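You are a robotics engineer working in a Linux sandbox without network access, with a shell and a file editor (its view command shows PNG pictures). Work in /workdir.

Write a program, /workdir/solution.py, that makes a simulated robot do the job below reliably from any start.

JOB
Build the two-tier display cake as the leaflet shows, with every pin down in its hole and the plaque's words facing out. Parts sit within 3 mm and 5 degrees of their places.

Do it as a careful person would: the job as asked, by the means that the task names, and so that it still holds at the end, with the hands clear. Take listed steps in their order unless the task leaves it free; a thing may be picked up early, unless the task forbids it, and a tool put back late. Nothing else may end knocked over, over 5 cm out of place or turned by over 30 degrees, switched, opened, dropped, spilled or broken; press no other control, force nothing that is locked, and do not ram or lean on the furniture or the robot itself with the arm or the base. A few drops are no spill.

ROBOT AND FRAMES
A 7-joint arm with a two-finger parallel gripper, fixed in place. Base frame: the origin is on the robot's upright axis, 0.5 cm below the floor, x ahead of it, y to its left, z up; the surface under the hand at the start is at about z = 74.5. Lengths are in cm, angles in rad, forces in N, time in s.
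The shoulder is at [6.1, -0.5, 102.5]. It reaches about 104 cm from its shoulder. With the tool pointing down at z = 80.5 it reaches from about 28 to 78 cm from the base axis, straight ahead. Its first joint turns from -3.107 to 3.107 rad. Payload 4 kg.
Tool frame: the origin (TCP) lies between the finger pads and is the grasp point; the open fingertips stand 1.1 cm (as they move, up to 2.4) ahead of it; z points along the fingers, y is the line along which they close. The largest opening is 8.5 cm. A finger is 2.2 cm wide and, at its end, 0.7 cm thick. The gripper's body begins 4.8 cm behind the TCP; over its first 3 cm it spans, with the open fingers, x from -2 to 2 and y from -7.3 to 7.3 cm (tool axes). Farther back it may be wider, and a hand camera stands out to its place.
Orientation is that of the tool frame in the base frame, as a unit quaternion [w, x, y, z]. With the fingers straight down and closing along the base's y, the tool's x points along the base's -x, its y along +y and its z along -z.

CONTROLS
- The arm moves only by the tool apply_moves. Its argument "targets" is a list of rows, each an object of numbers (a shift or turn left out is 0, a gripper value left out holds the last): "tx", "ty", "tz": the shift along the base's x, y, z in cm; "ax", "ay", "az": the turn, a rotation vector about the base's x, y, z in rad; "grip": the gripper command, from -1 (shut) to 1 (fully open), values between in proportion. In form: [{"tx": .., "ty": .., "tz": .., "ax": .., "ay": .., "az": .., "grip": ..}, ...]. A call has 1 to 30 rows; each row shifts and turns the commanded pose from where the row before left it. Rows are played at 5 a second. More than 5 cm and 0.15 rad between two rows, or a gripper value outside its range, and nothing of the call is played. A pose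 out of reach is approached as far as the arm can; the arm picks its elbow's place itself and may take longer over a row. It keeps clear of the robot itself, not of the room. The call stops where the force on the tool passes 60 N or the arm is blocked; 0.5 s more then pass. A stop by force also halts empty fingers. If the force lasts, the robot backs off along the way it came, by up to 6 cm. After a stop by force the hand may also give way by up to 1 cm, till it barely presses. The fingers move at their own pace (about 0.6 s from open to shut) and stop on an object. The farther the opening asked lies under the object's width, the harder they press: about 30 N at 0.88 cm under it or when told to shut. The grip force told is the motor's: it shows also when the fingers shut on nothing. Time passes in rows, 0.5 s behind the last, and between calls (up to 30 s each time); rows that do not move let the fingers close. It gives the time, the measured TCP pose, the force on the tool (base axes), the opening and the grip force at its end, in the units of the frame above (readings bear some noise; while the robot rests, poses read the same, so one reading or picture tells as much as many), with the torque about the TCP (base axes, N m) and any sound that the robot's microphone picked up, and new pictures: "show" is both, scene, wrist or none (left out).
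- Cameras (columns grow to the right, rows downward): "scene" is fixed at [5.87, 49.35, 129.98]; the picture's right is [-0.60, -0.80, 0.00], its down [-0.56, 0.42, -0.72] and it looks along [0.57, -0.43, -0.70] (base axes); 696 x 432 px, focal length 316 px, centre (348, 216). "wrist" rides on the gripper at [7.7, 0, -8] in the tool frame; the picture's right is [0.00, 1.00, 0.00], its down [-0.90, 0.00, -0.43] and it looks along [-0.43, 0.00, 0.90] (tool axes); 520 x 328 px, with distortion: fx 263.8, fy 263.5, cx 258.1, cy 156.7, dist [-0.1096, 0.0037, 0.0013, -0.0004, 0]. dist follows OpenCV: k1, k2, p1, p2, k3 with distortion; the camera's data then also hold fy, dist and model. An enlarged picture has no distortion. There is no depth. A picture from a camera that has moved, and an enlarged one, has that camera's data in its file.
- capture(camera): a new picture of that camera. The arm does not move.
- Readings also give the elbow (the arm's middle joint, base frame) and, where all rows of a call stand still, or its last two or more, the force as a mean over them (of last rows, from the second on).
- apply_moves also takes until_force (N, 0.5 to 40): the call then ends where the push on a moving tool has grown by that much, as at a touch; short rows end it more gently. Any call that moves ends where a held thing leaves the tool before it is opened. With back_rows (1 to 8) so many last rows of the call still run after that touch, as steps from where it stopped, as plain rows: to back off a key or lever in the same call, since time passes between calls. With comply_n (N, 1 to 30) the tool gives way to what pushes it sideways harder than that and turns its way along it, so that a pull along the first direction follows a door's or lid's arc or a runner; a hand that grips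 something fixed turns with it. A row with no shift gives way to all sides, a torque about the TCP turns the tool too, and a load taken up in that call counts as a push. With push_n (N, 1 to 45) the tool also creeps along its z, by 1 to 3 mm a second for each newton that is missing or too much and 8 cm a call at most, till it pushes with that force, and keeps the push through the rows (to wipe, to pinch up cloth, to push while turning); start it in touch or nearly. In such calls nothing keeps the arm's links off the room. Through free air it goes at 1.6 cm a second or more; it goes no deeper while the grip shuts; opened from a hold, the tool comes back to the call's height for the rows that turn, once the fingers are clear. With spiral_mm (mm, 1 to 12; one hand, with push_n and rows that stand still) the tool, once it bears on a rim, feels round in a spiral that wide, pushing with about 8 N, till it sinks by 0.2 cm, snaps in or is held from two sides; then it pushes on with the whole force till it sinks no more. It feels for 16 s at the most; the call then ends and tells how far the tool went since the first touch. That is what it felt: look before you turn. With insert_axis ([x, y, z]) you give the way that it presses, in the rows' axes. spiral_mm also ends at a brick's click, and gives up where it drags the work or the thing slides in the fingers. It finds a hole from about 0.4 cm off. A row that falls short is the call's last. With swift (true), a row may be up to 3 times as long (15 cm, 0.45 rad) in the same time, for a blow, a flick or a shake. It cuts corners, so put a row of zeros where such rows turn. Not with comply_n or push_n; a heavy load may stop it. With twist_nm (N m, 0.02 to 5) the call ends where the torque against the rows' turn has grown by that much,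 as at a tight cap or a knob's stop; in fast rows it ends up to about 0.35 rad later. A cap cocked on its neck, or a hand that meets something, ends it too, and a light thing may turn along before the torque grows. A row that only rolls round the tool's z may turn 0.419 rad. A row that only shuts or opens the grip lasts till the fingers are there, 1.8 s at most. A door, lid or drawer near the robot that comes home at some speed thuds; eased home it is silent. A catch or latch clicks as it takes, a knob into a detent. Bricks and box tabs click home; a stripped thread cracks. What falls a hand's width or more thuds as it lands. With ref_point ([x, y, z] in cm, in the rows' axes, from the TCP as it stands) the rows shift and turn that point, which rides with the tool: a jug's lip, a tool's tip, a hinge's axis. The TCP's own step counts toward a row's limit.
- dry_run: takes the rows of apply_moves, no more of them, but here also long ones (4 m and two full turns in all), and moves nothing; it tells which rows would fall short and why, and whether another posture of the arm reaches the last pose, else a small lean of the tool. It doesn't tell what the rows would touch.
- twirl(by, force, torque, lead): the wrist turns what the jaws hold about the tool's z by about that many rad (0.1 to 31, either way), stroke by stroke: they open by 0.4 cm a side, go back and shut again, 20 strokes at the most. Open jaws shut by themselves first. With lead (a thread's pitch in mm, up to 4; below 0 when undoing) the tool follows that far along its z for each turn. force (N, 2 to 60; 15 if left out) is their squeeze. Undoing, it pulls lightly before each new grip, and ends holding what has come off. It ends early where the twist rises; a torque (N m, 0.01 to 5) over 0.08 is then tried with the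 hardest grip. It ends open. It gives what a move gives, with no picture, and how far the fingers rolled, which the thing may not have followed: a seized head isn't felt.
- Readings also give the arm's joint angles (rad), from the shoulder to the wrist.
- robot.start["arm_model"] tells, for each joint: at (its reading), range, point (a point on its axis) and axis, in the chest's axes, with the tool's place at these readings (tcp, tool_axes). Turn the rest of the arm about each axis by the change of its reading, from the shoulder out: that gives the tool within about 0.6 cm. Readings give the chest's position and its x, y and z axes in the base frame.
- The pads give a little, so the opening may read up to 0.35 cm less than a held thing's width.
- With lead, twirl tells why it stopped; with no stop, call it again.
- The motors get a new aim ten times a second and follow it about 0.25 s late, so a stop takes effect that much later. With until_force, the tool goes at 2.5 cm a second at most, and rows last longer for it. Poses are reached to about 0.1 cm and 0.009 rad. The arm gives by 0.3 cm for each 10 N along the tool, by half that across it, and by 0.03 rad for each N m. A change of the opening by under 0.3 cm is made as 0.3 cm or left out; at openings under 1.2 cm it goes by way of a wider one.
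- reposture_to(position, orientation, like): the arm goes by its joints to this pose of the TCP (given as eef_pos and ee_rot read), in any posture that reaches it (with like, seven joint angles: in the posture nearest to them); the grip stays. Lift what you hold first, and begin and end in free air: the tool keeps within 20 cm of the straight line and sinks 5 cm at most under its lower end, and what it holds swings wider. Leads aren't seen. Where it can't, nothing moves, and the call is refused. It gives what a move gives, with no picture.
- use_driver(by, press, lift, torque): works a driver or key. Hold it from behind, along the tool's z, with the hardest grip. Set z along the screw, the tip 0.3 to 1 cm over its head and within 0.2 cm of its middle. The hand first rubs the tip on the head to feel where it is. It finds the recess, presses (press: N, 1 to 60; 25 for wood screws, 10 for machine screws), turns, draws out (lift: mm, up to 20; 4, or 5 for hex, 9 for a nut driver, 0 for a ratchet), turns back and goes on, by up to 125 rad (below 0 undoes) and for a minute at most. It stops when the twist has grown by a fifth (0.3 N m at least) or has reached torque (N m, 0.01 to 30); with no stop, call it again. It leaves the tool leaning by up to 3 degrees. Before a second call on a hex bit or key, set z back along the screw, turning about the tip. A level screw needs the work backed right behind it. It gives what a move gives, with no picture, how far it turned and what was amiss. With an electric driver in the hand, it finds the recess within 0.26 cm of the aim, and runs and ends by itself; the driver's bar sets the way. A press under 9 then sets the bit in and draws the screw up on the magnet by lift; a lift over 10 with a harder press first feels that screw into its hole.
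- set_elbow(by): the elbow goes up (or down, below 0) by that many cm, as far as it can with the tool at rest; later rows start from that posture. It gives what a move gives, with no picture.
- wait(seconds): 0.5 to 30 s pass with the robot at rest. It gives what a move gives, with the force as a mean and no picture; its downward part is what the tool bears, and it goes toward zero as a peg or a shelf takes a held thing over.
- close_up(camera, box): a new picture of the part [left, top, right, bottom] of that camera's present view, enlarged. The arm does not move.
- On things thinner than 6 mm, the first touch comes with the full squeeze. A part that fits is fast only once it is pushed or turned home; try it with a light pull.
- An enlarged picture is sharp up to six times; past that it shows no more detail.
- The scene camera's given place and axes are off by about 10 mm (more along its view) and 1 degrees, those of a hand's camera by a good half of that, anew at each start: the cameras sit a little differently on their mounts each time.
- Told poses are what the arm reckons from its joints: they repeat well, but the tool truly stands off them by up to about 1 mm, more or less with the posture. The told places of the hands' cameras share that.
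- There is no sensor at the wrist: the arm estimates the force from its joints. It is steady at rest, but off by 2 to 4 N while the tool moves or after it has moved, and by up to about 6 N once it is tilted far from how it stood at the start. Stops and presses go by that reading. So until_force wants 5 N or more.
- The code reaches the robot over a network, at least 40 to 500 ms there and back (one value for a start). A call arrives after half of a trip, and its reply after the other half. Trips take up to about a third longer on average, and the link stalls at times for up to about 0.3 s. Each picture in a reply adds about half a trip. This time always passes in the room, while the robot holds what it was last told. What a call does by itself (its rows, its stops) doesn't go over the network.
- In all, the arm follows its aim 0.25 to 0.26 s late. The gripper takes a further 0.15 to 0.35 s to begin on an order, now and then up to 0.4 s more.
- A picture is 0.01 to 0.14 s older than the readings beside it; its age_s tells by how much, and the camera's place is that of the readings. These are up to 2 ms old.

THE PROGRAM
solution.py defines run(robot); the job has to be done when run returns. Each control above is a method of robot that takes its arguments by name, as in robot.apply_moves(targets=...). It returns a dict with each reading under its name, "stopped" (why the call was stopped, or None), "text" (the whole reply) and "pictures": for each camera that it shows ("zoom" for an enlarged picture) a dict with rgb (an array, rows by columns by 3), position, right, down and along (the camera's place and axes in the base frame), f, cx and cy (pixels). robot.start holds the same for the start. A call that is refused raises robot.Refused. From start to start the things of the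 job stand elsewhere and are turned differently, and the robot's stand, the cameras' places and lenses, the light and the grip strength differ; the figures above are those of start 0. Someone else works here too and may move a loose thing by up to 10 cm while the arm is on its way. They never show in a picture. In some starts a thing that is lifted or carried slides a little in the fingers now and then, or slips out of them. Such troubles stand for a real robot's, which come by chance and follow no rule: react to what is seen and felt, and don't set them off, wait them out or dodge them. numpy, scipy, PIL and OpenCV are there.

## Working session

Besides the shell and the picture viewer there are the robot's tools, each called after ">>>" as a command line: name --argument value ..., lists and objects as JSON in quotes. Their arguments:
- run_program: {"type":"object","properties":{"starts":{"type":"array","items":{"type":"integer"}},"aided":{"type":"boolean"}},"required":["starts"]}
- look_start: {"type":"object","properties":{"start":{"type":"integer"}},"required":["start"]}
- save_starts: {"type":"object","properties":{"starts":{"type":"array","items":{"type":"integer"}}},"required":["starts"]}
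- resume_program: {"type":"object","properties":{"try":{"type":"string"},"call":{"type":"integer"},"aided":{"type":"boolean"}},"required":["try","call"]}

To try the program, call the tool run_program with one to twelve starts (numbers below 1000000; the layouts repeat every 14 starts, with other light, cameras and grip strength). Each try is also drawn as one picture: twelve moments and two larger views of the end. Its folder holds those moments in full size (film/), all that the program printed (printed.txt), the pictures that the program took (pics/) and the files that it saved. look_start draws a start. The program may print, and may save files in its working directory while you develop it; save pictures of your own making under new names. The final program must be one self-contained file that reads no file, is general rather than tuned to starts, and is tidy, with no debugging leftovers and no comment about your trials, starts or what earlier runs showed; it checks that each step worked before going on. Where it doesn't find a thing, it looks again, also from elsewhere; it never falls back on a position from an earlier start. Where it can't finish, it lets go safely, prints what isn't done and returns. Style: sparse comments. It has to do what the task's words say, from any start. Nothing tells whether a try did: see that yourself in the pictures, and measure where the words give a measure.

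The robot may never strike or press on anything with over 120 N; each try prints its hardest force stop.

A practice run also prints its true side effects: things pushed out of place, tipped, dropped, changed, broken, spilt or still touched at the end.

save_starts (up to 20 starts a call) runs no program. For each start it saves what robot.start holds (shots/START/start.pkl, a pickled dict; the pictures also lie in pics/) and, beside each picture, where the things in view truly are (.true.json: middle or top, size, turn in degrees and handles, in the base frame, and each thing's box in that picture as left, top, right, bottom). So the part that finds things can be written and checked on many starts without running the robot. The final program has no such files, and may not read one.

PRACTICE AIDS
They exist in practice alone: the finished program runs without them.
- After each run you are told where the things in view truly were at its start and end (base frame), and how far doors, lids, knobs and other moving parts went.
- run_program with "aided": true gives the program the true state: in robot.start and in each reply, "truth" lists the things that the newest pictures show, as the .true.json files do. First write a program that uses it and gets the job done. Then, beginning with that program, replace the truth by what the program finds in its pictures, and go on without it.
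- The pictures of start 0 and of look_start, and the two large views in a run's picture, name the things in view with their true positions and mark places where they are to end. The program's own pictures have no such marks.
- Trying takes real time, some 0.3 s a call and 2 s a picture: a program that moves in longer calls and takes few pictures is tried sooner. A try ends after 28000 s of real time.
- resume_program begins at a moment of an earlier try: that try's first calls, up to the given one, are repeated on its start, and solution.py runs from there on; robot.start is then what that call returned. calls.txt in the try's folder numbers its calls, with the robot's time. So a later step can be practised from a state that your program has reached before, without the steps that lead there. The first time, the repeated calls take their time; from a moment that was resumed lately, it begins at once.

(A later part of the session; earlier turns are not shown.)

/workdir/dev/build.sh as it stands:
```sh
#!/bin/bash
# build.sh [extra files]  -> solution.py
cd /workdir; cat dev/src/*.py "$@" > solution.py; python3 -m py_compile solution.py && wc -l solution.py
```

```bash
cd /workdir && cat dev/src/30_view.py dev/src/85_survey.py dev/t_sv.py dev/lib.py dev/x_dev.py
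```

```text
# ---------------------------------------------------------------- pictures

# Hue in degrees (from, to), saturation (from, to) and brightness against the table's (from, to).
COLOURS = {
    "red": (-28, 16, 0.62, 2, 0.1, 9),
    "green": (60, 135, 0.24, 2, 0.15, 9),
    "orange": (15, 42, 0.45, 2, 0.25, 9),
    "gold": (22, 60, 0.3, 2, 0.8, 9),
    "blue": (190, 255, 0.3, 2, 0.1, 9),
    "pink": (-50, 28, 0.1, 0.42, 0.85, 9),
    "icing": (-50, 22, 0.15, 0.55, 0.25, 9),
    "wood": (2, 42, 0.3, 2, 0.1, 1.25),
    "bright orange": (15, 42, 0.5, 2, 0.95, 9),
    "white": (-200, 200, -1, 0.38, 0.25, 9),
    "pale": (-200, 200, -1, 0.42, 0.15, 9),
    "any": (-200, 200, -1, 2, 0.1, 9),
    "plain": (-200, 200, -1, 0.17, 0.25, 9),
    "bare": (-200, 200, -1, 0.14, 0.72, 9),
}


def finger_tip(opening):
    return 2.4 - 1.3 * (max(opening - 0.9, 0) / 7.6) ** 2.4


def hand_boxes(opening):
    """The hand as boxes (x, y and z ranges) in the tool frame: fingers, linkage, body."""
    half, tip = opening / 2, finger_tip(opening)
    fingers = [(-1.1, 1.1, half, half + 0.7, tip - 0.6, tip), (-1.1, 1.1, half, half + 1.35, tip - 4.2, tip - 0.6)]
    linkage = [(-1.4, 1.4, half, half + 3.1, tip - 6.0, tip - 4.1), (-1.8, 1.8, 0, half / 2 + 5.2, -9.0, -4.4)]
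    body = [(-3.8, 3.8, -3.8, 3.8, -35, -10), (-5.3, -3, -1.7, 1.7, -12, -8.3),
            (5.5, 9.4, -2.1, 2.1, -11.5, -8.4), (3, 7.6, -4.5, 4.5, -16.6, -13.4)]
    mirror = np.array([1, 1, -1, -1, 1, 1])
    return np.r_[fingers, fingers * mirror], np.r_[linkage, linkage * mirror], np.array(body)


def box_points(box, spacing=99.0):
    """Points on the faces of a box."""
    ranges = np.reshape(box, (3, 2))
    points = np.stack(every(*[np.linspace(a, b, int(abs(b - a) / spacing) + 2) for a, b in ranges]), -1)
    return points[(points[..., None] == ranges).any((1, 2))]


class Mount:
    """How a camera truly sits against its told place, in its own axes."""

    def __init__(self):
        self.set(np.zeros(6))

    def set(self, values):
        self.shift, self.turn = values[:3], rot(values[3:])


def grey_of(picture):
    """The colour in which a picture shows the grey table."""
    pixels = picture["rgb"][::3, ::3].reshape(-1, 3).astype(float)
    high, low = pixels.max(1), pixels.min(1)
    plain = (low > 0.72 * high) & (high > 0.75 * np.median(high)) & (high < 245)
    return np.median(pixels[plain] if plain.sum() > 100 else pixels, 0) + 1


class View:
    """A picture with its camera model; colours are scaled so that the table is about 1."""

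    def __init__(self, picture, mount, cast=None, opening=FULL_OPENING, load=NOTHING):
        self.picture, self.mount, self.tool, self.opening, self.load = picture, mount, None, opening, load
        self.told = Pose(picture["position"], np.array([picture["right"], picture["down"], picture["along"]]).T)
        self.focal = np.array([picture["f"], picture.get("fy") or picture["f"]])
        self.middle = np.array([picture["cx"], picture["cy"]]) - 0.5
        self.dist = np.array(picture["dist"], float) if "dist" in picture else np.zeros(5)
        self.size = np.array(picture["rgb"].shape[1::-1])
        grey = grey_of(picture)
        grey = grey if cast is None else cast * grey.mean() / cast.mean()
        self.rgb = cv2.GaussianBlur((picture["rgb"] / grey).astype(np.float32), (0, 0), 0.7)
        self.layers = {}

    @property
    def origin(self):
        return self.told.p + self.told.R @ self.mount.shift

    @property
    def axes(self):
        return self.told.R @ self.mount.turn

    def distort(self, xy):
        if not self.dist.any():
            return xy
        k1, k2, p1, p2, k3 = self.dist
        x, y = xy[..., 0], xy[..., 1]
        r2 = np.minimum(x * x + y * y, 2.6)
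        scale = 1 + r2 * (k1 + r2 * (k2 + r2 * k3))
        return np.stack([x * scale + 2 * p1 * x * y + p2 * (r2 + 2 * x * x),
                         y * scale + 2 * p2 * x * y + p1 * (r2 + 2 * y * y)], -1)

    def project(self, points):
        local = (points - self.origin) @ self.axes
        xy = np.clip(local[..., :2] / np.maximum(local[..., 2:], 1e-3), -5, 5)
        return self.distort(xy) * self.focal + self.middle

    def ray(self, pixels):
        xy = seen = (pixels - self.middle) / self.focal
        for _ in range(15):
            xy = xy + seen - self.distort(xy)
        return unit(np.concatenate([xy, np.ones_like(xy[..., :1])], -1) @ self.axes.T)

    def on_level(self, pixels, z):
        ray = self.ray(pixels)
        return self.origin + ray * ((z - self.origin[2]) / np.minimum(ray[..., 2], -1e-3))[..., None]

    def scale(self, point):
        """Pixels to the cm at a point."""
        return self.focal[0] / max((point - self.origin) @ self.axes[:, 2], 4.0)

    def sample(self, image, pixels):
        """An image's values at pixels; 0 outside of it."""
        flat = pixels.reshape(-1, 2).astype(np.float32)
        where = np.pad(flat, ((0, 512 - len(flat) % 512), (0, 0))).reshape(-1, 512, 2)
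        values = cv2.remap(image, where, None, cv2.INTER_LINEAR).reshape((-1,) + image.shape[2:])
        return values[:len(flat)].reshape(pixels.shape[:-1] + image.shape[2:])

    def match(self, colour):
        """How well each pixel matches a named colour, from 0 to 1."""
        hue, saturation, value = cv2.split(cv2.cvtColor(self.rgb, cv2.COLOR_RGB2HSV))
        h0, h1, s0, s1, v0, v1 = COLOURS[colour]
        off = abs((hue - (h0 + h1) / 2 + 180) % 360 - 180) - (h1 - h0) / 2
        return (ramp(off, 2, -2) * ramp(np.minimum(saturation - s0, s1 - saturation), -0.04, 0.04)
                * ramp(np.minimum(value - v0, v1 - value), -0.05, 0.05)).astype(np.float32)

    def layer(self, colour):
        """The match with a colour, or the brightness; only the latest few are kept."""
        if colour not in self.layers:
            self.layers = dict(list(self.layers.items())[-2:])
            self.layers[colour] = self.rgb.mean(2) if colour == "light" else self.match(colour)
        return self.layers[colour]

    def contrast(self, pixels, others):
        a, b = self.sample(self.rgb, pixels), self.sample(self.rgb, others)
        return np.tanh(7 * norm(a - b, axis=-1) / (norm(a + b, axis=-1) + 0.3))

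    def blot(self, image, points):
        cv2.fillConvexPoly(image, cv2.convexHull(self.project(points).round().astype(np.int32)), 0)

    @cached_property
    def free(self):
        """1 where the hand does not hide the scene."""
        image = np.ones(self.rgb.shape[:2], np.float32)
        if self.tool is not None:
            fingers, linkage, _ = hand_boxes(self.opening - 0.2)
            for box in np.r_[fingers, linkage[::2]] + [-0.15, 0.15, 0, 0, 0, 0.15]:
                self.blot(image, self.tool.carry(box_points(box)))
            self.blot(image, self.tool.carry(box_points([2, 2, -3, 3, -7.8, -5.4])))
            for _, x, _, y, _, z in linkage[::2]:
                outer_link = np.array([[x, abs(y), z - 0.3], [x, abs(y) / 2 + 4, -6], [x, 6.5, -7.8], [x, 1, -7.8]])
                self.blot(image, self.tool.carry(outer_link * [1, np.sign(y), 1]))
        if len(self.load):
            self.blot(image, self.tool.carry(self.load))
        return image

    def sees(self, points):
        return self.sample(self.free, self.project(points)) > 0.99

    def holes(self, near, dimmest=0.62):
        """Pixels of the small dark holes in bright surfaces at about the distance of a point."""
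        scale = self.scale(near)
        green = self.rgb[..., 1]
        width = min(int(3.2 * scale), 200) | 1
        ground = cv2.medianBlur(np.clip(green * 100, 1, 255).astype(np.uint8), width) / 100
        shade = green / ground
        weight = ramp(shade, 0.92, 0.78)
        count, labels, stats, _ = cv2.connectedComponentsWithStats((weight > 0.1).astype(np.uint8))
        found = []
        for label in range(1, count):
            x, y, w, h, area = stats[label]
            box = np.s_[y:y + h, x:x + w]
            whole = min(x, y, self.size[0] - x - w, self.size[1] - y - h) > 1 and self.free[box].all()
            if whole and 0.08 < area / scale ** 2 < 3 and area > 0.55 * w * h and shade[box].min() < 0.6 \
                    and ground[box].mean() > dimmest:
                moments = cv2.moments(weight[box] * (labels[box] == label))
                found.append([x + moments["m10"] / moments["m00"], y + moments["m01"] / moments["m00"]])
        return np.reshape(found, (-1, 2))


class Camera:
    """The camera on the hand."""

    def __init__(self, robot, arm):
        self.robot, self.arm, self.mount, self.casts = robot, arm, Mount(), {}
        self.first = View(robot.start["pictures"]["wrist"], self.mount)
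        self.on_tool = arm.pose.inverse() @ self.first.told

    def view(self, reply, name, load=NOTHING):
        view = View(reply["pictures"][name], self.mount, self.casts.get(name), self.arm.opening, load)
        tool = view.told @ self.on_tool.inverse()
        view.tool = self.arm.pose = Pose(tool.p, rot(rotvec(tool.R)))
        return view

    def wide(self):
        return self.view(self.robot.capture(camera="wrist"), "wrist", self.arm.load)

    def close(self, point, radius):
        """An enlarged picture of what lies within a radius of a point."""
        like = self.first
        point = (like.told @ (self.arm.pose @ self.on_tool).inverse() @ Pose(point)).p
        half = like.size * np.clip(radius * like.scale(point) / like.size[1], 0.08, 0.45)
        middle = np.clip(like.project(point), half + 1, like.size - half - 1)
        return self.view(self.robot.close_up(camera="wrist", box=np.r_[middle - half, middle + half].tolist()), "zoom")

    def learn_colours(self, views, point):
        self.casts = {"wrist": np.median([grey_of(view.picture) for view in views], 0),
                      "zoom": grey_of(self.close(point, 99).picture)}


# ---------------------------------------------------------------- looking over the table

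ROUGH_TABLE_HEIGHT = 74.5


class Surveyor:
    """Moves the camera about to set up the scene and to keep it current."""

    def __init__(self, mover):
        self.mover, self.arm, self.camera, self.kin = mover, mover.arm, mover.camera, mover.kin
        self.scene, self.sweep_turns = None, cycle(rad([8, -8, 0, 20, -20]))

    def sweep(self, azimuth, table, relief):
        views = []
        offsets = rad(np.linspace(-65, 65, 6))
        if self.kin.split(self.arm.pose)[0] > azimuth:
            offsets = offsets[::-1]
        for radius, lean, way in ((46, 0, 1), (50, 24, -1), (60, 42, 1)):
            for offset in offsets[::way]:
                with suppress(Setback):
                    self.mover.travel(self.kin.join([azimuth + offset, radius, table + 30, 0, -rad(lean), 0]), relief)
                    views.append(self.camera.wide())
        return views

    def look_around(self, point, relief, distance, slope, turn=0.0):
        sides = bearing(point - self.kin.shoulder) + turn + circle(4)
        return [self.mover.look_at(point, relief, distance, wanted=UP + slope * heading(side)) for side in sides]

    def set_up(self, overview):
        """Finds the bare cake, calibrates the camera on it, and takes stock of the table."""
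        chart, table = Chart(30 * AHEAD, 90, 0.5), ROUGH_TABLE_HEIGHT
        relief = Relief(chart, np.full(chart.points.shape[:2], table + 16))
        heights = table + np.array([-2.4, 0, 2.0])
        in_reach = (abs(norm(chart.points, axis=-1) - 68) < 32) & (abs(bearing(chart.points)) < 1.7)
        top = find_board([overview], chart, heights, in_reach)
        with suppress(Setback):
            self.mover.untwist(self.kin.join([self.kin.split(self.arm.pose)[0], 50, table + 30, 0, 0, 0]), relief)
        for turn in (0.0, 0.8, -0.8, 0.4):
            views = self.sweep(turn if top is None else bearing(top - self.kin.shoulder), table, relief)
            top = find_board(views, chart, heights, in_reach)
            if top is not None:
                views += self.look_around(top, relief, 28, 0.55, turn)
                self.camera.learn_colours(views[-4:], top)
                if cake := calibrate(views, self.camera.mount, top):
                    self.scene = Scene(cake, find_leaflet(views, cake.p[2] - CAKE_HEIGHT, cake.p))
                    self.scene.take_stock(views)
                    self.find_slot()
                    return
        raise Setback("the large cake was not found")

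    def find_slot(self):
        """Turns the cake's frame to the one of three possible sides that has the slot."""
        scene = self.scene
        cakes, relief = scene.cake @ Pose(R=rot_z(circle(3))), scene.relief()
        scores = [slot_score(self.mover.look_at(slot.p, relief, 26, 6, wanted=UP + 0.15 * slot.x), slot)
                  for slot in cakes @ Pose(SLOT)]
        trace("slot", np.array(scores))
        scene.cake = cakes[np.argmax(scores)]

    def find_cake_again(self, slope=0.5):
        scene = self.scene
        heights, before, chart = scene.heights(), scene.cake, Chart(scene.cake.p, 38)
        around = flat_distance(scene.chart.points, before.p)
        relief = Relief(scene.chart, np.maximum(heights, heights[around < 9].max() * (around < 20)))
        for turn in (0.0, 0.8, 0.4):
            views = self.look_around(scene.cake.p, relief, 36, slope, turn)
            top = find_board(views, chart, [scene.table], flat_distance(chart.points, before.p) < 22, 0.55)
            scene.match_cake(views, before.p if top is None else top)
            if scene.track_cake(views):
                if not scene.seats[0].filled and flat_distance(scene.cake.p, before.p) > 1:
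                    self.find_slot()
                return views
        raise Setback("the large cake was not found again")

    def survey(self):
        scene = self.scene
        self.find_cake_again()
        relief = Relief(scene.chart, np.maximum(scene.heights(), scene.table + 12))
        self.arm.set_opening(FULL_OPENING)
        azimuth = bearing(scene.cake.p - self.kin.shoulder) + next(self.sweep_turns)
        scene.take_stock(self.sweep(azimuth, scene.table, relief))
        trace("stock", self)

    def inspect(self):
        """Looks at the cake from all sides and marks as empty each seat that does not show its part's colour."""
        scene = self.scene
        views = self.find_cake_again(slope=0.9)
        for seat in scene.seats:
            body = seat.kind.body
            if seat.filled and body.tinted:
                axis = scene.pose_of(seat).carry(outer(body.heights(4), UP))
                shown = [view.sample(view.layer(body.colour), view.project(axis)).mean() for view in views]
                seat.filled = max(shown) > 0.4
                trace("inspect", seat.kind.name, np.array([view.sample(view.layer(body.colour), view.project(axis)).mean() for view in views]))

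    def measure(self, part):
        """Measures a loose part from close by, and the fruit next to it."""
        scene, relief, views = self.scene, self.scene.relief(), []
        beside = [other for other in scene.loose if other.kind.round and other is not part and not other.measured
                  and flat_distance(other.centre, part.centre) < 7]
        radius = max([part.kind.reach + 2] + [flat_distance(other.centre, part.centre) + 2 for other in beside])
        may_lie = part.kind is SMALL_CAKE or not part.upright
        grounds = {scene.ground(point) for point in square(part.centre, 2.4, 1.2) if may_lie}
        for count in range(1, 5):
            views.append(self.mover.look_at(part.centre, relief, 20, radius, unlike=views))
            if count >= (2 if part.upright and part.kind in (CANDLE, SMALL_CAKE) else 3):
                if pose := measure(part.kind, part.centre, grounds, views):
                    break
        else:
            scene.refute(part)
            raise Setback(f"the {part.kind.name} is not where it was seen")
        part.pose, part.measured = pose, True
        if part.kind in (PLAQUE, CANDLE) and not part.upright:
            lowest = pose.carry(part.kind.points)[:, 2].min()
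            part.pose = pose.shifted(np.clip(min((z - lowest for z in grounds or [lowest]), key=abs), -0.2, 0.2) * UP)
        if part.kind is PLAQUE and part.upright and flat_distance(pose.p, scene.cake.p) > 13:
            scene.plaque_stand = pose
        trace("measured", part, count)
        for other in beside:
            pose = measure_fruit(other.kind, other.centre, views[:3])
            if pose and norm(other.kind.centre(pose) - other.centre) < 1.2:
                other.pose, other.measured = pose, True
                trace("  beside", other)


from lib import *
def survey(spec):
    name,n=spec.split(':'); r=Run(name.replace('/','_start')); n=int(n); S=states(r); s=[s for s in S if s['n']<=n and s['tag'] in('stock','scene')][-1]
    idx=[]; i=s['pic']
    while 'sweep' not in r.L[i][0]: i-=1
    while 'sweep' in r.L[i][0]: idx.append(i); i-=1
    views=[r.view(i) for i in idx[::-1]]; sc,_=scene_at(r,s['n'])
    return r,sc,views,Finder(views,sc.chart,sc.cake.p,sc.leaflet)
def ortho(views,chart,z):
    P=at_height(chart.points,z); tot=0; w=0
    for v in views:
        px=v.project(P); f=v.sample(v.free,px)*(unit(v.origin-P)[...,2]**6); tot=tot+f[...,None]*v.sample(v.rgb,px); w=w+f
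    return np.ascontiguousarray(np.clip(tot/np.maximum(w,1e-6)[...,None]*150,0,255).astype(np.uint8)[...,::-1])
if __name__=='__main__':
    ims=[]
    for spec in sys.argv[1:]:
        r,sc,views,F=survey(spec); im=ortho(views,sc.chart,sc.table+1)
        for m,c in((F.on_table>.5,(0,255,0)),(F.racks,(255,0,255))):
            cv2.drawContours(im,cv2.findContours(m.astype(np.uint8),cv2.RETR_LIST,cv2.CHAIN_APPROX_NONE)[0],-1,c,1)
        print(spec,len(views))
        ims.append(im[::-1,::-1])
    out(ims,min(len(ims),2))
import sys,glob,time,os; sys.path.insert(0,'/workdir/dev')
from show import load
from mont import mont
exec(compile(''.join(open(f).read() for f in sorted(glob.glob('/workdir/dev/src/*.py'))),'/workdir/dev/all.py','exec'))
open('/workdir/dev/all.py','w').write(''.join(open(f).read() for f in sorted(glob.glob('/workdir/dev/src/*.py'))))
np.set_printoptions(precision=2,suppress=True,linewidth=200)
class Run:
    def __init__(s,name):
        s.dir=glob.glob(f'/workdir/runs/{name}')[0]; s.L=load(os.path.basename(s.dir)+'/'); s.M=Mount(); s.casts={}
        s.on_tool=Pose(np.array([7.75,0,-8.12]),rot([-.348,-.349,1.542]))
        if os.path.exists(s.dir+'/cal.npy'):
            x=np.load(s.dir+'/cal.npy'); s.M.set(x[:6]); s.cake=Pose(x[6:9],rot_z(x[9])); s.table=x[8]-7.8; s.casts={'wrist':x[10:13],'zoom':x[13:16]}; s.on_tool=Pose(x[16:19],rot(x[19:22]))
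    def view(s,i):
        l=s.L[i]; v=View(l[1],s.M,s.casts.get('wrist' if 'dist' in l[1] else 'zoom'),opening=l[4]); v.tool=v.told@s.on_tool.inverse(); v.truth=l[5]; v.tag=l[0]; return v
def bgr(v): return np.ascontiguousarray(v.picture['rgb'][...,::-1])
def mark(im,px,c=(255,0,255),r=2):
    for p in np.reshape(px,(-1,2)): cv2.circle(im,(int(p[0]*16),int(p[1]*16)),int(r*16),c,-1 if r<3 else 1,cv2.LINE_AA,4)
    return im
def out(ims,cols,scale=1,name='a'): mont(ims,f'/workdir/dev/{name}.png',cols,scale)
if os.path.exists('/workdir/dev/a.png'): os.remove('/workdir/dev/a.png')
def overlay(kind,pose,v,reach=.1,crop=None):
    im=bgr(v)
    if pose is not None:
        P,N,num,E,w=find_edges(kind,pose,v,reach); mark(im,v.project(pose.carry(P)),(255,0,255),1.2); mark(im,E[w>.5],(0,255,255),.8)
    if crop and pose is not None:
        c=v.project(kind.centre(pose)); k=crop/2/(kind.reach*1.15*v.scale(kind.centre(pose)))
        im=cv2.warpAffine(im,np.array([[k,0,crop/2-k*c[0]],[0,k,crop/2-k*c[1]]]),(crop,crop))
    elif crop: im=cv2.resize(im[:,96:424],(crop,crop))
    return im
def tilt(p): return round(float(np.degrees(np.arccos(np.clip(p.z[2],-1,1)))),1)
def learn(make,x0,cases,rounds=4,sig=.3):
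    """cases: list of [pose, views]; fits shape parameters by tangent planes"""
    x=np.array(x0,float)
    for it in range(rounds):
        kind=make(x); obs=[]
        for ci,c in enumerate(cases):
            for v in c[1]:
                P,N,num,E,w=find_edges(kind,c[0],v,.22 if it<2 else .12); T=N@[[0,1],[-1,0]]
                n=unit(np.cross(v.ray(E-T),v.ray(E+T))); n*=np.sign(dot(n,v.ray(E+N)-v.ray(E)))[:,None]; obs.append((ci,v.origin,n,num,w))
        nx=len(x); nc=len(cases)
        def res(z):
            k=make(z[:nx]); o=[]; D=z[nx:nx+6*nc].reshape(-1,6); S=z[nx+6*nc:].reshape(-1,3)
            for (ci,O,n,num,w),s in zip(obs,S):
                p=Pose(cases[ci][0].p+D[ci,:3],rot(D[ci,3:])@cases[ci][0].R)
                for j,pc in enumerate(k.pieces): o.append(((p.carry(pc.points)-O+s)@n[num==j].T).max(0)*w[num==j])
            return np.concatenate(o+[(z[:nx]-x0)*.03/sig,D.ravel()*.03,S.ravel()*1.5])
        r=least_squares(res,np.r_[x,np.zeros(6*nc+3*len(obs))],loss='cauchy',f_scale=.03,diff_step=None,max_nfev=15); x=r.x[:nx]; D=r.x[nx:nx+6*nc].reshape(-1,6)
        for c,d in zip(cases,D): c[0]=Pose(c[0].p+d[:3],rot(d[3:])@c[0].R)
    print(x.round(3).tolist(),np.median(abs(r.fun)).round(4),[(c[0].p,tilt(c[0])) for c in cases]); return make(x)
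def trace(*a): pass
def fplan(a):
    if a.cost==np.inf: return 'NONE'
    g=a.grasp.tool
    return f"cost {a.cost:.2f} lean {180-tilt(a.tool):.0f} gamma {np.degrees(np.arctan2(-g.x[2],-g.z[2])):.0f} skew {np.degrees(np.arcsin(g.y[2])):.0f} gc {a.grasp.cost:.2f} room {a.room} "+(f'seat {a.seat.place}' if a.seat else f'HOP {a.rest.p} tilt {tilt(a.rest)}')
import pickle
KINDS={k.name:k for k in (PLAQUE,STRAWBERRY,GREEN_BALL,ORANGE_BALL,PILLAR,CANDLE,SMALL_CAKE)}
def states(r):
    if not hasattr(r,'S'): r.S,r.start=pickle.load(open(r.dir+'/state.pkl','rb')); r.kin=Kinematics(r.start)
    return r.S
def scene_at(r,n,tag=None):
    S=[s for s in states(r) if s['n']<=n]; s=[s for s in S if tag in(None,s['tag'])][-1]; m=[x['maps'] for x in S if x['maps']][-1]
    sc=Scene(Pose(*S[0]['cake']),s['leaflet'] and Pose(*s['leaflet'])); sc.cake=Pose(*s['cake'])
    sc.racks,sc.furniture,b=[cv2.imdecode(x,0)/8. for x in m[1]]; sc.bare=b>0; sc.known_top=m[2]
    for seat,f in zip(sc.seats,s['filled']): seat.filled=f
    sc.loose=[Part(KINDS[k],Pose(*p),me) for k,p,me in s['loose']]; return sc,s
def layout(n):
    d=pickle.load(open('/workdir/dev/scenes.pkl','rb'))[n]; sc=Scene(Pose(*d['cake']),Pose(*d['leaflet']))
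    sc.racks,sc.furniture,b=[cv2.imdecode(x,0)/8. for x in d['maps']]; sc.bare=b>0; sc.known_top=d['top']
    sc.loose=[Part(KINDS[k],Pose(*p),me) for k,p,me in d['loose']]; return sc
def KIN():
    return Kinematics(pickle.load(open('/workdir/runs/018_start36/state.pkl','rb'))[1])


import pickle, time, sys, traceback
MAXSB=5; SB=[]
class Abort(BaseException): pass
LOG=[]; SPY=[None]; STATE=[]; SV=[None]; CONS=sys.stdout
np.set_printoptions(precision=2,suppress=True,linewidth=200)
class Spy:
    def __init__(s,robot):
        s.r=robot; s.start=robot.start; s.Refused=robot.Refused; s.n=0; s.opening=robot.start['gripper_width']; s.truth=robot.start.get('truth'); s.t=0; s.last=robot.start
        for k,p in robot.start['pictures'].items(): s.keep('start_'+k,p)
    def keep(s,tag,p):
        q=dict(p); q['rgb']=cv2.imencode('.png',p['rgb'])[1]; LOG.append((tag,q,s.n,None,s.opening,s.truth))
    def __getattr__(s,name):
        def f(**k):
            try: r=getattr(s.r,name)(**k)
            except s.Refused as e: trace('REFUSED',name,str(e)[:150]); raise
            s.n+=1; s.opening=r.get('gripper_width',s.opening); s.t=r.get('t',s.t)
            if 'ft_force' in r: s.last=r
            if name in('reposture_to','set_elbow'): trace(name,np.array(r['joint angles']))
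            if r.get('stopped') and (k.get('until_force',0)!=6 or 'left' in r['stopped']): trace('STOP',r['stopped'][:150],r.get('eef_pos'),'F')
            for l in r.get('text','').split('\n'):
                if 'short' in l and name=='apply_moves': trace('SHORT',l[max(l.index('short')-60,0):][:200])
                if 'sound' in l.lower() or 'heard' in l.lower(): trace('SOUND',l[:150])
            for p in (r.get('pictures') or {}).values():
                s.truth=r.get('truth'); s.keep('/'.join(x.name for x in traceback.extract_stack()[-4:-1]),p); p['index']=len(LOG)-1
            return r
        return f
TNAME={'strawberry':'wax strawberry','pillar':'cake pillar','candle':'birthday candle','small cake':'small display cake','plaque':'plaque'}
TMID={'strawberry':.95,'pillar':1.9,'candle':2.15,'small cake':3.7,'plaque':.95}
def xtilt(p): return round(float(np.degrees(angle_between(p.z,UP))),1)
def xfmt(a):
    if isinstance(a,str) and a=='F': return 'F'+str(np.array(SPY[0].last['ft_force']).round(1))
    if isinstance(a,Part):
        s=f'{a.kind.name} {a.centre} tilt {xtilt(a.pose)}'; c=a.pose.p+a.pose.z*TMID.get(a.kind.name,.7)
        T=[t for t in (SPY[0].truth or []) if TNAME.get(a.kind.name,a.kind.name) in t['name'] and 'centre' in t]
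        if T:
            t=min(T,key=lambda t:norm(t['centre']-c)); s+=f" <true {np.array(t['centre'])-c} tilt {t.get('tilt')}>"
        return s
    if isinstance(a,Plan):
        if a.cost==np.inf: return 'NONE'
        g=a.grasp.tool
        return f"cost {a.cost:.2f} lean {180-xtilt(a.tool):.0f} gamma {np.degrees(np.arctan2(-g.x[2],-g.z[2])):.0f} skew {np.degrees(np.arcsin(g.y[2])):.0f} gc {a.grasp.cost:.2f} room {a.room} "+(f'seat {a.seat.place}' if a.seat else f'HOP {a.rest.p} tilt {xtilt(a.rest)}')
    if isinstance(a,Surveyor):
        SV[0]=a; return f'{a.scene.cake.p} {np.degrees(bearing(a.scene.cake.x)):.1f} '+'; '.join(f'{p.kind.name[:5]}{p.centre.round(1)}' for p in a.scene.loose)
    return str(a)
def trace(*a):
    s=f'[{SPY[0].n} p{len(LOG)-1} t{SPY[0].t:.0f}] '+' '.join(xfmt(x) for x in a); print(s,flush=True)
    if a[0] in('SETBACK','END'): print(s[:160],file=CONS)
    if a[0]=='SETBACK':
        if not isinstance(a[1],Setback): traceback.print_exc(file=sys.stdout)
        SB.append(sum(s.filled for s in SV[0].scene.seats))
        if SB.count(SB[-1])>=MAXSB: raise Abort
    if SV[0] and a[0] in('scene','plan','SETBACK','in hand','track','measured','seated','END','stock'):
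        sc=SV[0].scene; P=lambda p:p and (p.p,p.R); c=SV[0].camera
        STATE.append(dict(tag=a[0],n=SPY[0].n,pic=len(LOG)-1,cake=P(sc.cake),table=sc.table,leaflet=P(sc.leaflet),filled=[s.filled for s in sc.seats],loose=[(p.kind.name,P(p.pose),p.measured) for p in sc.loose],
            part=[(x.kind.name,P(x.pose)) for x in a if isinstance(x,Part)],arm=(P(SV[0].arm.pose),SV[0].arm.joints,SV[0].arm.opening,SV[0].arm.load),
            maps=(sc.chart.corner,[cv2.imencode('.png',(m*8.).astype(np.uint8))[1] for m in(sc.racks,sc.furniture,sc.bare)],list(sc.known_top)) if a[0] in('scene','stock') else None))
        if a[0]=='scene': np.save('cal.npy',np.r_[c.mount.shift,rotvec(c.mount.turn),sc.cake.p,bearing(sc.cake.x),c.casts['wrist'],c.casts['zoom'],c.on_tool.p,rotvec(c.on_tool.R)])
xrun=run
def run(robot):
    sys.stdout=open('out.txt','w'); SPY[0]=robot=Spy(robot); t=time.time()
    try: xrun(robot)
    except Abort: pass
    except Exception: traceback.print_exc(file=sys.stdout); print(traceback.format_exc()[-300:],file=CONS)
    trace('END',SV[0] and sum(s.filled for s in SV[0].scene.seats),'real',round(time.time()-t),'cpu',round(time.process_time()))
    pickle.dump(LOG,open('log.pkl','wb')); pickle.dump((STATE,{k:v for k,v in robot.start.items() if k!='pictures'}),open('state.pkl','wb')); sys.stdout.flush()
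```

```bash
cd /workdir && cat runs/042_start110/printed.txt | head -20; cat dev/src/76_scene.py; dev/build.sh dev/x_dev.py
```

```text
Stopped: no loose strawberry is in sight.
Not in place: strawberry, strawberry, green melon ball, green melon ball, green melon ball, orange melon ball, orange melon ball, orange melon ball, pillar, pillar, pillar, small cake, candle, candle, candle, candle, candle, candle.
# ---------------------------------------------------------------- what is known of the table

@dataclass(eq=False)
class Part:
    """A loose part; until it is measured, its pose is rough and its turn unknown."""
    kind: Kind
    pose: Pose
    measured: bool = False

    @property
    def centre(self):
        return self.kind.centre(self.pose)

    @property
    def upright(self):
        return self.pose.z[2] > 0.9


@dataclass(eq=False)
class Seat:
    """A part's place, in the large cake's frame; a doubtful one may hold a part that is not home."""
    kind: Kind
    place: np.ndarray
    filled: bool = False
    doubtful: bool = False


def leaflet_steps():
    places = {PLAQUE: [SLOT], STRAWBERRY: FRUIT_HOLES[0::3], GREEN_BALL: FRUIT_HOLES[1::3],
              ORANGE_BALL: FRUIT_HOLES[2::3], PILLAR: PILLAR_HOLES, SMALL_CAKE: [UPPER_TIER],
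              CANDLE: UPPER_TIER + CANDLE_HOLES}
    return [Seat(kind, place) for kind in places for place in places[kind]]


class Scene:
    """The large cake with its seats, the loose parts, and what else stands on the table."""

    def __init__(self, cake, leaflet):
        self.cake, self.leaflet, self.table = cake, leaflet, cake.p[2] - CAKE_HEIGHT
        self.chart = Chart(cake.p, 72)
        self.seats, self.loose, self.false_finds = leaflet_steps(), [], []
        self.plaque_stand, self.lost_at = None, {}
        self.racks = self.furniture = np.zeros(self.chart.points.shape[:2], np.float32)
        self.bare, self.known_top = self.racks > 0, [cake.p]
        if leaflet is not None:
            self.known_top += list(leaflet.carry(outer([-0.5, 0.5], LEAFLET_WIDTH * LEFT)))

    def pose_of(self, seat):
        return self.cake @ Pose(seat.place)

    def ground(self, point):
        from_cake, rack = flat_distance(point, self.cake.p), self.chart.read(self.racks, point)
        return self.table + (CAKE_HEIGHT if from_cake < 9 else BOARD_HEIGHT if from_cake < 12 else rack)

    def seat_under(self, kind, pose):
        """The seat whose hole holds the pin of a part at this pose, or None."""
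        for seat in self.seats:
            off = self.pose_of(seat).inverse() @ pose
            if seat.kind is kind and norm(off.p[:2]) < 0.4 and abs(off.p[2]) < 0.85 and off.z[2] > 0.95 \
                    and (kind is not PLAQUE or off.x[0] > 0.99):
                return seat
        return None

    def is_home(self, seat, pose):
        off = seat.kind.centre(pose) - seat.kind.centre(self.pose_of(seat))
        return norm(off[:2]) < 0.28 and -0.45 < off[2] < 0.24 and angle_between(pose.z, UP) < rad(4.5)

    def landmarks(self):
        """The seats on the uppermost top."""
        upper = any(seat.filled for seat in self.seats if seat.kind is SMALL_CAKE)
        return [seat for seat in self.seats if (seat.kind is CANDLE) == upper and seat.kind.symmetry > 3]

    def track_cake(self, views):
        """Refines the cake's pose by its holes and the parts in them; false if they are not where expected."""
        self.cake = Pose(at_height(self.cake.p, self.table + CAKE_HEIGHT), self.cake.R)
        marks, expected = [], 0
        for view in views:
            seats = [seat for seat in self.landmarks() if view.sees(self.pose_of(seat).p[None])[0]]
            expected += len(seats)
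            marks += seen_holes(view, np.array([self.pose_of(seat).p for seat in seats if not seat.filled]), 0.9)
            for seat in filter(lambda seat: seat.filled, seats):
                due, foot = self.pose_of(seat), Pose(min(seat.kind.middle, 1.25) * UP)
                if pose := refit(seat.kind, due, [view], [0.3, 0.3, 0.03, 0.02, 0.02, 0.01], sunk=True):
                    marks.append((view, (due @ foot).p, view.project((pose @ foot).p)))
        if len(marks) < 2:
            return False
        move, misses = fit_marks(marks, self.cake.p, np.array([1, 1, 0.08, 1e-5, 1e-5, 0.015]))
        trace("track", len(marks), expected, (move @ self.cake).p - self.cake.p, np.sort(misses)[-4:])
        if (misses < 0.2).sum() < max(2, 0.45 * expected):
            return False
        self.cake = move @ self.cake
        return True

    def match_cake(self, views, top):
        """Takes the pose near a rough middle in which most of the cake's holes and fruit show."""
        turns = self.cake.R @ rot_z(rad(np.arange(-58, 59, 2)))
        guesses, score = Pose.gather([Pose(square(top, 1.8, 0.2)[:, None], turns)]), 0
        for view in views:
            holes = view.holes(top)
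            for seat in self.seats:
                places = (guesses @ Pose(seat.place)).p
                if seat.filled and seat.kind.round:
                    rim = places[:, None] + seat.kind.middle * UP + 1.1 * heading(circle(8))
                    score += view.sample(view.layer(seat.kind.body.colour), view.project(rim)).mean(1)
                elif not seat.filled and seat in self.landmarks() and len(holes):
                    score += ramp(flat_distance(places[:, None], view.on_level(holes, places[0, 2])).min(1), 0.8, 0)
        self.cake = guesses[np.argmax(score)]

    def take_stock(self, views):
        """Lists the furniture and the missing parts anew from a survey."""
        finder = Finder(views, self.chart, self.cake.p, self.leaflet)
        searches = {PLAQUE: (finder.standing_plaques, lambda: finder.lying_plaques(self.lost_at.get(PLAQUE))),
                    STRAWBERRY: (lambda: finder.fruit("red"),),
                    GREEN_BALL: (lambda: finder.fruit("green"),),
                    ORANGE_BALL: (lambda: finder.fruit("bright orange"), lambda: finder.fruit("orange")),
                    PILLAR: (finder.standing_pillars, finder.lying_pillars),
                    SMALL_CAKE: (finder.small_cakes, finder.tipped_small_cakes),
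                    CANDLE: (finder.standing_candles, finder.lying_candles)}
        self.loose = sorted((part for kind in searches for part in self.choose(kind, searches[kind])),
                            key=lambda part: (not part.upright, norm(part.centre[:2])))
        self.known_top += [part.centre for part in self.loose if part.kind is not PILLAR]
        self.bare, self.racks = finder.bare > 0.6, RACK_HEIGHT * finder.racks
        self.furniture = np.maximum(self.racks, 9.0 * (self.chart.ring_mean(finder.on_table, 0, 8) < 0.01))
        if self.leaflet is not None:
            behind, aside, _ = self.leaflet.inverse().carry(self.chart.points).transpose(2, 0, 1)
            slope = np.minimum(behind * np.tan(LEAFLET_SLOPE), LEAFLET_HEIGHT)
            self.furniture = np.maximum(self.furniture, slope * (abs(aside) < LEAFLET_WIDTH / 2 + 0.6) * (behind < 22))

    def choose(self, kind, searches):
        """The likeliest finds of a kind, as many as there are empty seats for it."""
        def trust(find):
            score, part = find
            misses = sum(other.kind is kind and other.upright == part.upright
                         and flat_distance(other.centre, part.centre) < 2.5 for other in self.false_finds)
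            near_loss = ramp(flat_distance(part.centre, self.lost_at[kind]), 30, 12) if kind in self.lost_at else 0
            return score - 0.7 * misses + 0.3 * near_loss - 0.5 * ramp(flat_distance(part.centre, self.cake.p), 52, 70)

        seats = [seat for seat in self.seats if seat.kind is kind]
        taken = [kind.centre(self.pose_of(seat)) for seat in seats if seat.filled]
        finds = [(score - 0.7 * rank, Part(kind, kind.about(middle.p, middle.R)))
                 for rank, search in enumerate(searches) if len(taken) < len(seats) for score, middle in search()]
        finds += [(9.0, Part(kind, self.pose_of(seat))) for seat in seats if seat.doubtful and not seat.filled]
        for _, part in sorted(finds, key=trust, reverse=True):
            if len(taken) < len(seats) and all(flat_distance(part.centre, other) > 1.6 for other in taken):
                taken.append(part.centre)
                yield part

    def refute(self, part):
        """Notes that a part is not where it was taken to be."""
        self.false_finds.append(Part(part.kind, part.pose))
        for seat in self.seats:
            seat.doubtful &= norm(self.pose_of(seat).p - part.pose.p) > 1

    def heights(self, without=None):
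        chart, heights = self.chart, (self.table + self.furniture).astype(np.float32)

        def stamp(points):
            corners = cv2.convexHull(np.rint(16 * (points - chart.corner)[:, 1::-1] / chart.step).astype(np.int32))
            covered = cv2.fillConvexPoly(np.zeros(heights.shape, np.uint8), corners, 1, shift=4) > 0
            heights[covered] = np.maximum(heights[covered], points[:, 2].max())

        for radius, z in ((12.0, BOARD_HEIGHT), (9.5, 1.5), (9.0, CAKE_HEIGHT)):
            stamp(at_height(self.cake.p + radius * heading(circle(60)), self.table + z))
        stamp(self.cake.carry(SLOT + box_points([-0.8, 0.8, -3, 3, -1, 0])))
        for part in self.loose + [Part(seat.kind, self.pose_of(seat), True) for seat in self.seats if seat.filled]:
            if part is without:
                continue
            if part.measured or part.upright and part.kind in (PILLAR, CANDLE, SMALL_CAKE):
                for piece in part.kind.pieces:
                    stamp(part.pose.carry(piece.points))
            else:
                top = part.centre + (7.0 if part.kind is SMALL_CAKE else 1.6) * UP
                stamp(top + part.kind.reach * heading(circle(24)))
        return heights

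    def relief(self, without=None, spare=1.0):
        return Relief(self.chart, self.heights(without), spare)

    def open_spots(self, without, shoulder):
        """The roomiest places on the table that the arm reaches well."""
        chart, heights = self.chart, self.heights(without) - self.table

        def distance_in(area):
            return chart.step * cv2.distanceTransform(area.astype(np.uint8), cv2.DIST_L2, 5)

        hull = cv2.convexHull(((np.array(self.known_top) - chart.corner)[:, 1::-1] / chart.step).astype(np.int32))
        top = cv2.fillConvexPoly(np.zeros(heights.shape, np.uint8), hull, 1)
        beyond = distance_in(top == 0)
        free = distance_in((heights < 0.2) & (chart.ring_mean(self.bare.astype(np.float32), 0, 1.5) > 0.3))
        score = (np.minimum(free, 10) + 0.4 * np.minimum(distance_in(heights < 4), 20) - 0.25 * beyond
                 - 0.5 * np.maximum(abs(flat_distance(chart.points, shoulder) - 56) - 11, 0))
        safe = (free > 3.6) & (beyond < 14) & ((free > 8) | (distance_in(top) > 1))
        return [at_height(point, self.table) for _, point in chart.peaks(score * safe, 0, 8, 8)]


2419 solution.py
```

View /workdir/runs/042_start110/film.png

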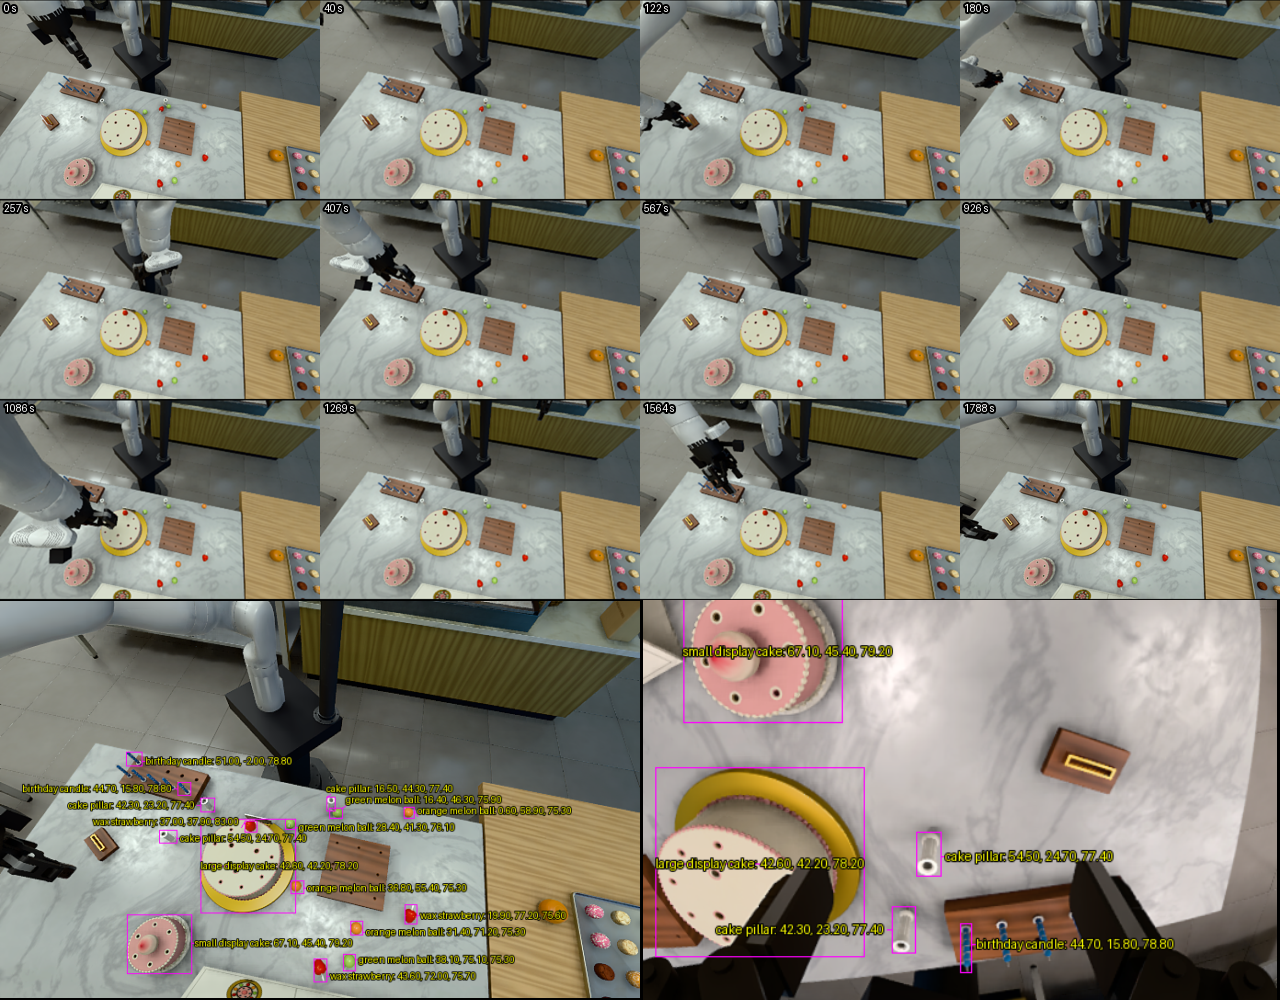

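```bash
cd /workdir && sed 's/^MAXSB=5/MAXSB=3/' dev/x_dev.py > dev/x_dev3.py && dev/build.sh dev/x_dev3.py
```

```text
2419 solution.py
```

>>> run_program --starts '[110]'

```text
start 110: the program ran to its end; ended at 709 s after 323 calls; force stops 0; side effects: none; picture: runs/043_start110/film.png
truly, at the start (base frame, cm): large display cake middle [42.6, 42.2, 78.2], turned -53.0 degrees; wax strawberry middle [19.9, 77.2, 75.6], turned -79.0 degrees; green melon ball middle [38.1, 75.1, 75.3], turned -43.0 degrees; orange melon ball middle [36.8, 55.4, 75.3], turned -164.0 degrees; wax strawberry middle [20.4, 45.5, 75.6], turned 97.0 degrees; green melon ball middle [16.4, 46.3, 75.9], turned 28.0 degrees; orange melon ball middle [0.6, 58.9, 75.3], turned -160.0 degrees; wax strawberry middle [43.6, 72.0, 75.7], turned -34.0 degrees; green melon ball middle [28.4, 41.3, 76.1], turned -61.0 degrees; orange melon ball middle [31.4, 71.2, 75.3], turned 154.0 degrees; cake pillar middle [16.5, 44.3, 77.4], turned -21.0 degrees; cake pillar middle [54.5, 24.7, 77.4], turned -60.0 degrees; cake pillar middle [42.3, 23.2, 77.4], turned -100.0 degrees; small display cake middle [67.1, 45.4, 79.2], turned -123.0 degrees; birthday candle middle [51.0, -2.0, 78.8], turned 124.0 degrees; birthday candle middle [44.7, 15.8, 78.8], turned 124.0 degrees
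truly, at the end (base frame, cm): large display cake middle [42.6, 42.2, 78.2], turned -53.0 degrees; wax strawberry middle [19.9, 77.2, 75.6], turned -79.0 degrees; green melon ball middle [38.1, 75.1, 75.3], turned -43.0 degrees; orange melon ball middle [36.8, 55.4, 75.3], turned -164.0 degrees; wax strawberry middle [20.4, 45.5, 75.6], turned 97.0 degrees; green melon ball middle [16.4, 46.3, 75.9], turned 28.0 degrees; orange melon ball middle [0.6, 58.9, 75.3], turned -160.0 degrees; wax strawberry middle [43.6, 72.0, 75.7], turned -34.0 degrees; green melon ball middle [28.4, 41.3, 76.1], turned -61.0 degrees; orange melon ball middle [31.4, 71.2, 75.3], turned 154.0 degrees; cake pillar middle [16.5, 44.3, 77.4], turned -21.0 degrees; cake pillar middle [54.5, 24.7, 77.4], turned -60.0 degrees; cake pillar middle [42.3, 23.2, 77.4], turned -100.0 degrees; small display cake middle [67.1, 45.4, 79.2], turned -123.0 degrees; birthday candle middle [51.0, -2.0, 78.8], turned 124.0 degrees; birthday candle middle [44.7, 15.8, 78.8], turned 124.0 degrees
[323 p93 t709] END 0 real 460 cpu 83
```

```bash
cd /workdir && cut -c1-420 runs/043_start110/out.txt | head -70; python3 dev/t_sv.py 043/110:70
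```

```text
[2 p1 t9] reposture_to [ 0.68  0.57  0.02  0.92 -0.01  1.66  0.01]
[45 p22 t62] set_elbow [-0.09  0.35 -0.53  2.14 -0.93  0.67  2.09]
[53 p26 t98] set_elbow [ 0.7   0.95 -0.16  0.53 -0.34  1.76  0.56]
[55 p26 t100] reposture_to [ 0.95  0.57 -0.    0.92  0.    1.65  0.39]
[57 p27 t103] slot [0.09 0.02 3.  ]
[57 p27 t103] scene [42.58 42.1  82.14] -143.0 pilla[16.6 44.1 78. ]; candl[44.6 15.8 79.7]; pilla[42.3 23.1 78. ]; candl[47.1 12.1 79.7]; straw[20.1 45.1 75.7]; green[16.1 46.8 75.7]; green[28.1 40.8 75.7]; candl[49.6  8.1 79.7]; candl[50.8 -2.2 79.7]; candl[52.1  4.3 79.7]; candl[54.8  0.3 79.7]; orang[ 0.8 59.3 75.7]; pilla[54.3 24.6 78. ]; orang[36.8 54.8 75.7]; plaqu[69.2 13.5 78.2]; orang[24.3 70.8 75.7]; straw
[63 p30 t114] measured plaque [69.36 13.74 78.15] tilt 0.1 3
[63 p30 t114] plan cost 11.58 lean 10 gamma -0 skew -10 gc 0.17 room 1.3 HOP [69.36 13.74 76.6 ] tilt 0.1
[65 p30 t121] set_elbow [ 0.55  0.72  0.3   1.48 -0.01  0.82 -1.86]
[68 p31 t127] last look [-0.07  0.12 -0.03]
[70 p31 t131] gripped 7.44 7.2 32.5 [ 0.01  0.08 -0.03]
[72 p32 t132] in hand plaque [69.32 13.58 82.24] tilt 0.9 [ 0.    0.02 -0.09] [ 0.72  0.06 -0.1 ]
[75 p32 t145] felt [ 0.08  0.   -0.05] True F[0.3 0.5 2.7]
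[84 p35 t164] measured plaque [69.32 13.68 78.25] tilt 0.1 3
[84 p35 t164] plan cost 11.58 lean 10 gamma -0 skew -10 gc 0.17 room 1.3 HOP [69.32 13.68 76.7 ] tilt 0.1
[88 p36 t174] last look [-0.03  0.09  0.01]
[90 p36 t178] gripped 7.44 7.2 32.5 [-0.02  0.03 -0.19]
[92 p37 t180] in hand plaque [69.25 13.57 82.08] tilt 0.1 [-0.    0.04  0.01] [ 0.04 -0.02 -0.1 ]
[95 p37 t192] felt [ 0.09  0.05 -0.23] True F[ 1.9 -1.2  0.3]
[104 p40 t210] measured plaque [69.35 13.61 78.32] tilt 0.2 3
[104 p40 t210] plan cost 11.58 lean 10 gamma 3 skew -10 gc 0.17 room 1.3 HOP [69.34 13.61 76.77] tilt 0.2
[108 p41 t219] last look [0.05 0.05 0.  ]
[110 p41 t223] gripped 7.44 7.2 33.1 [ 0.01  0.03 -0.12]
[112 p42 t225] in hand plaque [69.36 13.62 82.09] tilt 0.4 [0.01 0.01 0.2 ] [ 0.3  -0.05 -0.01]
[115 p42 t238] felt [ 0.02  0.04 -0.35] True F[-0.6 -2.   1.3]
[124 p45 t256] measured plaque [69.35 13.64 78.29] tilt 0.0 3
[124 p45 t256] plan cost 11.57 lean 10 gamma 3 skew -10 gc 0.17 room 1.3 HOP [69.35 13.64 76.74] tilt 0.0
[128 p46 t265] last look [ 0.07  0.07 -0.  ]
[130 p46 t269] gripped 7.44 7.2 32.6 [-0.02  0.01 -0.06]
[132 p47 t271] in hand plaque [69.37 13.57 82.25] tilt 0.1 [-0.    0.07 -0.01] [-0.08 -0.01 -0.13]
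[135 p47 t283] felt [ 0.01  0.03 -0.15] True F[-1.7 -1.3  1.4]
[144 p50 t301] measured plaque [69.38 13.44 78.2 ] tilt 0.0 3
[144 p50 t301] plan cost 11.57 lean 10 gamma 3 skew -10 gc 0.17 room 1.3 HOP [69.38 13.44 76.65] tilt 0.0
[148 p51 t310] last look [-0.04  0.    0.01]
[150 p51 t314] gripped 7.48 7.2 32.9 [-0.    0.04 -0.02]
[152 p52 t315] in hand plaque [69.31 13.4  82.22] tilt 0.3 [-0.    0.04 -0.03] [ 0.13 -0.03 -0.08]
[155 p52 t328] felt [ 0.05  0.01 -0.13] True F[-1.1  0.4  1.7]
[164 p55 t346] measured plaque [69.39 13.36 78.31] tilt 0.0 3
[164 p55 t346] plan cost 11.57 lean 10 gamma 3 skew -10 gc 0.17 room 1.3 HOP [69.39 13.36 76.76] tilt 0.0
[168 p56 t355] last look [-0.04  0.11  0.01]
[170 p56 t359] gripped 7.48 7.2 31.8 [ 0.01  0.03 -0.07]
[172 p57 t361] in hand plaque [69.35 13.21 82.24] tilt 0.2 [-0.    0.07  0.01] [-0.02 -0.   -0.14]
[175 p57 t373] felt [ 0.04  0.04 -0.21] True F[-1.2 -0.9  1.7]
[184 p60 t391] measured plaque [69.52 13.26 78.16] tilt 0.1 3
[184 p60 t391] plan cost 11.58 lean 10 gamma -0 skew -10 gc 0.17 room 1.3 HOP [69.52 13.26 76.61] tilt 0.1
[188 p61 t400] last look [ 0.13 -0.02  0.01]
[190 p61 t404] gripped 7.48 7.2 32.5 [-0.06 -0.01 -0.09]
[192 p62 t406] in hand plaque [69.64 13.3  82.41] tilt 0.2 [-0.01  0.01 -0.31] [ 0.18 -0.21  0.08]
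[195 p62 t416] felt [-0.   -0.04  1.12] True F[-1.8 -0.1  1.6]
[197 p63 t418] in hand plaque [69.5  13.15 83.17] tilt 0.8 [ 0.    0.   -0.08] [ 0.74  0.03 -0.07]
[200 p63 t430] felt [ 0.04  0.01 -0.07] True F[-0.9 -1.7  1.8]
[208 p66 t442] measured plaque [69.25 13.31 78.2 ] tilt 0.1 3
[208 p66 t442] plan cost 11.58 lean 10 gamma 3 skew -10 gc 0.17 room 1.3 HOP [69.25 13.31 76.65] tilt 0.1
[212 p67 t452] last look [-0.01  0.05 -0.01]
[214 p67 t456] gripped 7.48 7.2 33.2 [-0.01  0.02 -0.05]
[216 p68 t458] in hand plaque [69.17 13.18 82.3 ] tilt 0.3 [-0.    0.04 -0.06] [-0.12 -0.02 -0.05]
[219 p68 t470] felt [ 0.04 -0.01 -0.07] True F[-0.2 -2.7  2.4]
[228 p71 t488] measured plaque [69.24 13.19 78.28] tilt 0.0 3
[228 p71 t488] plan cost 11.58 lean 10 gamma -0 skew -10 gc 0.17 room 1.3 HOP [69.24 13.19 76.73] tilt 0.0
[232 p72 t497] last look [ 0.03  0.04 -0.  ]
[234 p72 t501] gripped 7.44 7.2 32.5 [ 0.01 -0.06 -0.14]
[236 p73 t503] in hand plaque [69.2  13.15 82.2 ] tilt 0.2 [-0.01  0.05  0.02] [ 0.19 -0.19 -0.05]
[239 p73 t515] felt [ 0.02  0.04 -0.16] True F[ 0.  -1.2  3.7]
[248 p76 t533] measured plaque [69.26 13.16 78.33] tilt 0.0 3
[248 p76 t533] plan cost 11.58 lean 10 gamma -0 skew -10 gc 0.17 room 1.3 HOP [69.26 13.16 76.78] tilt 0.0
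[252 p77 t542] last look [ 0.05  0.06 -0.  ]
[254 p77 t546] gripped 7.44 7.2 32.8 [-0.05  0.   -0.07]
[256 p78 t548] in hand plaque [69.32 13.1  82.29] tilt 0.2 [-0.01  0.06 -0.03] [ 0.09 -0.19 -0.03]
[259 p78 t560] felt [ 0.05  0.03 -0.15] True F[-1.5 -1.   2.7]
[268 p81 t578] measured plaque [69.4  13.08 78.39] tilt 0.0 3
043/110:70 18
```

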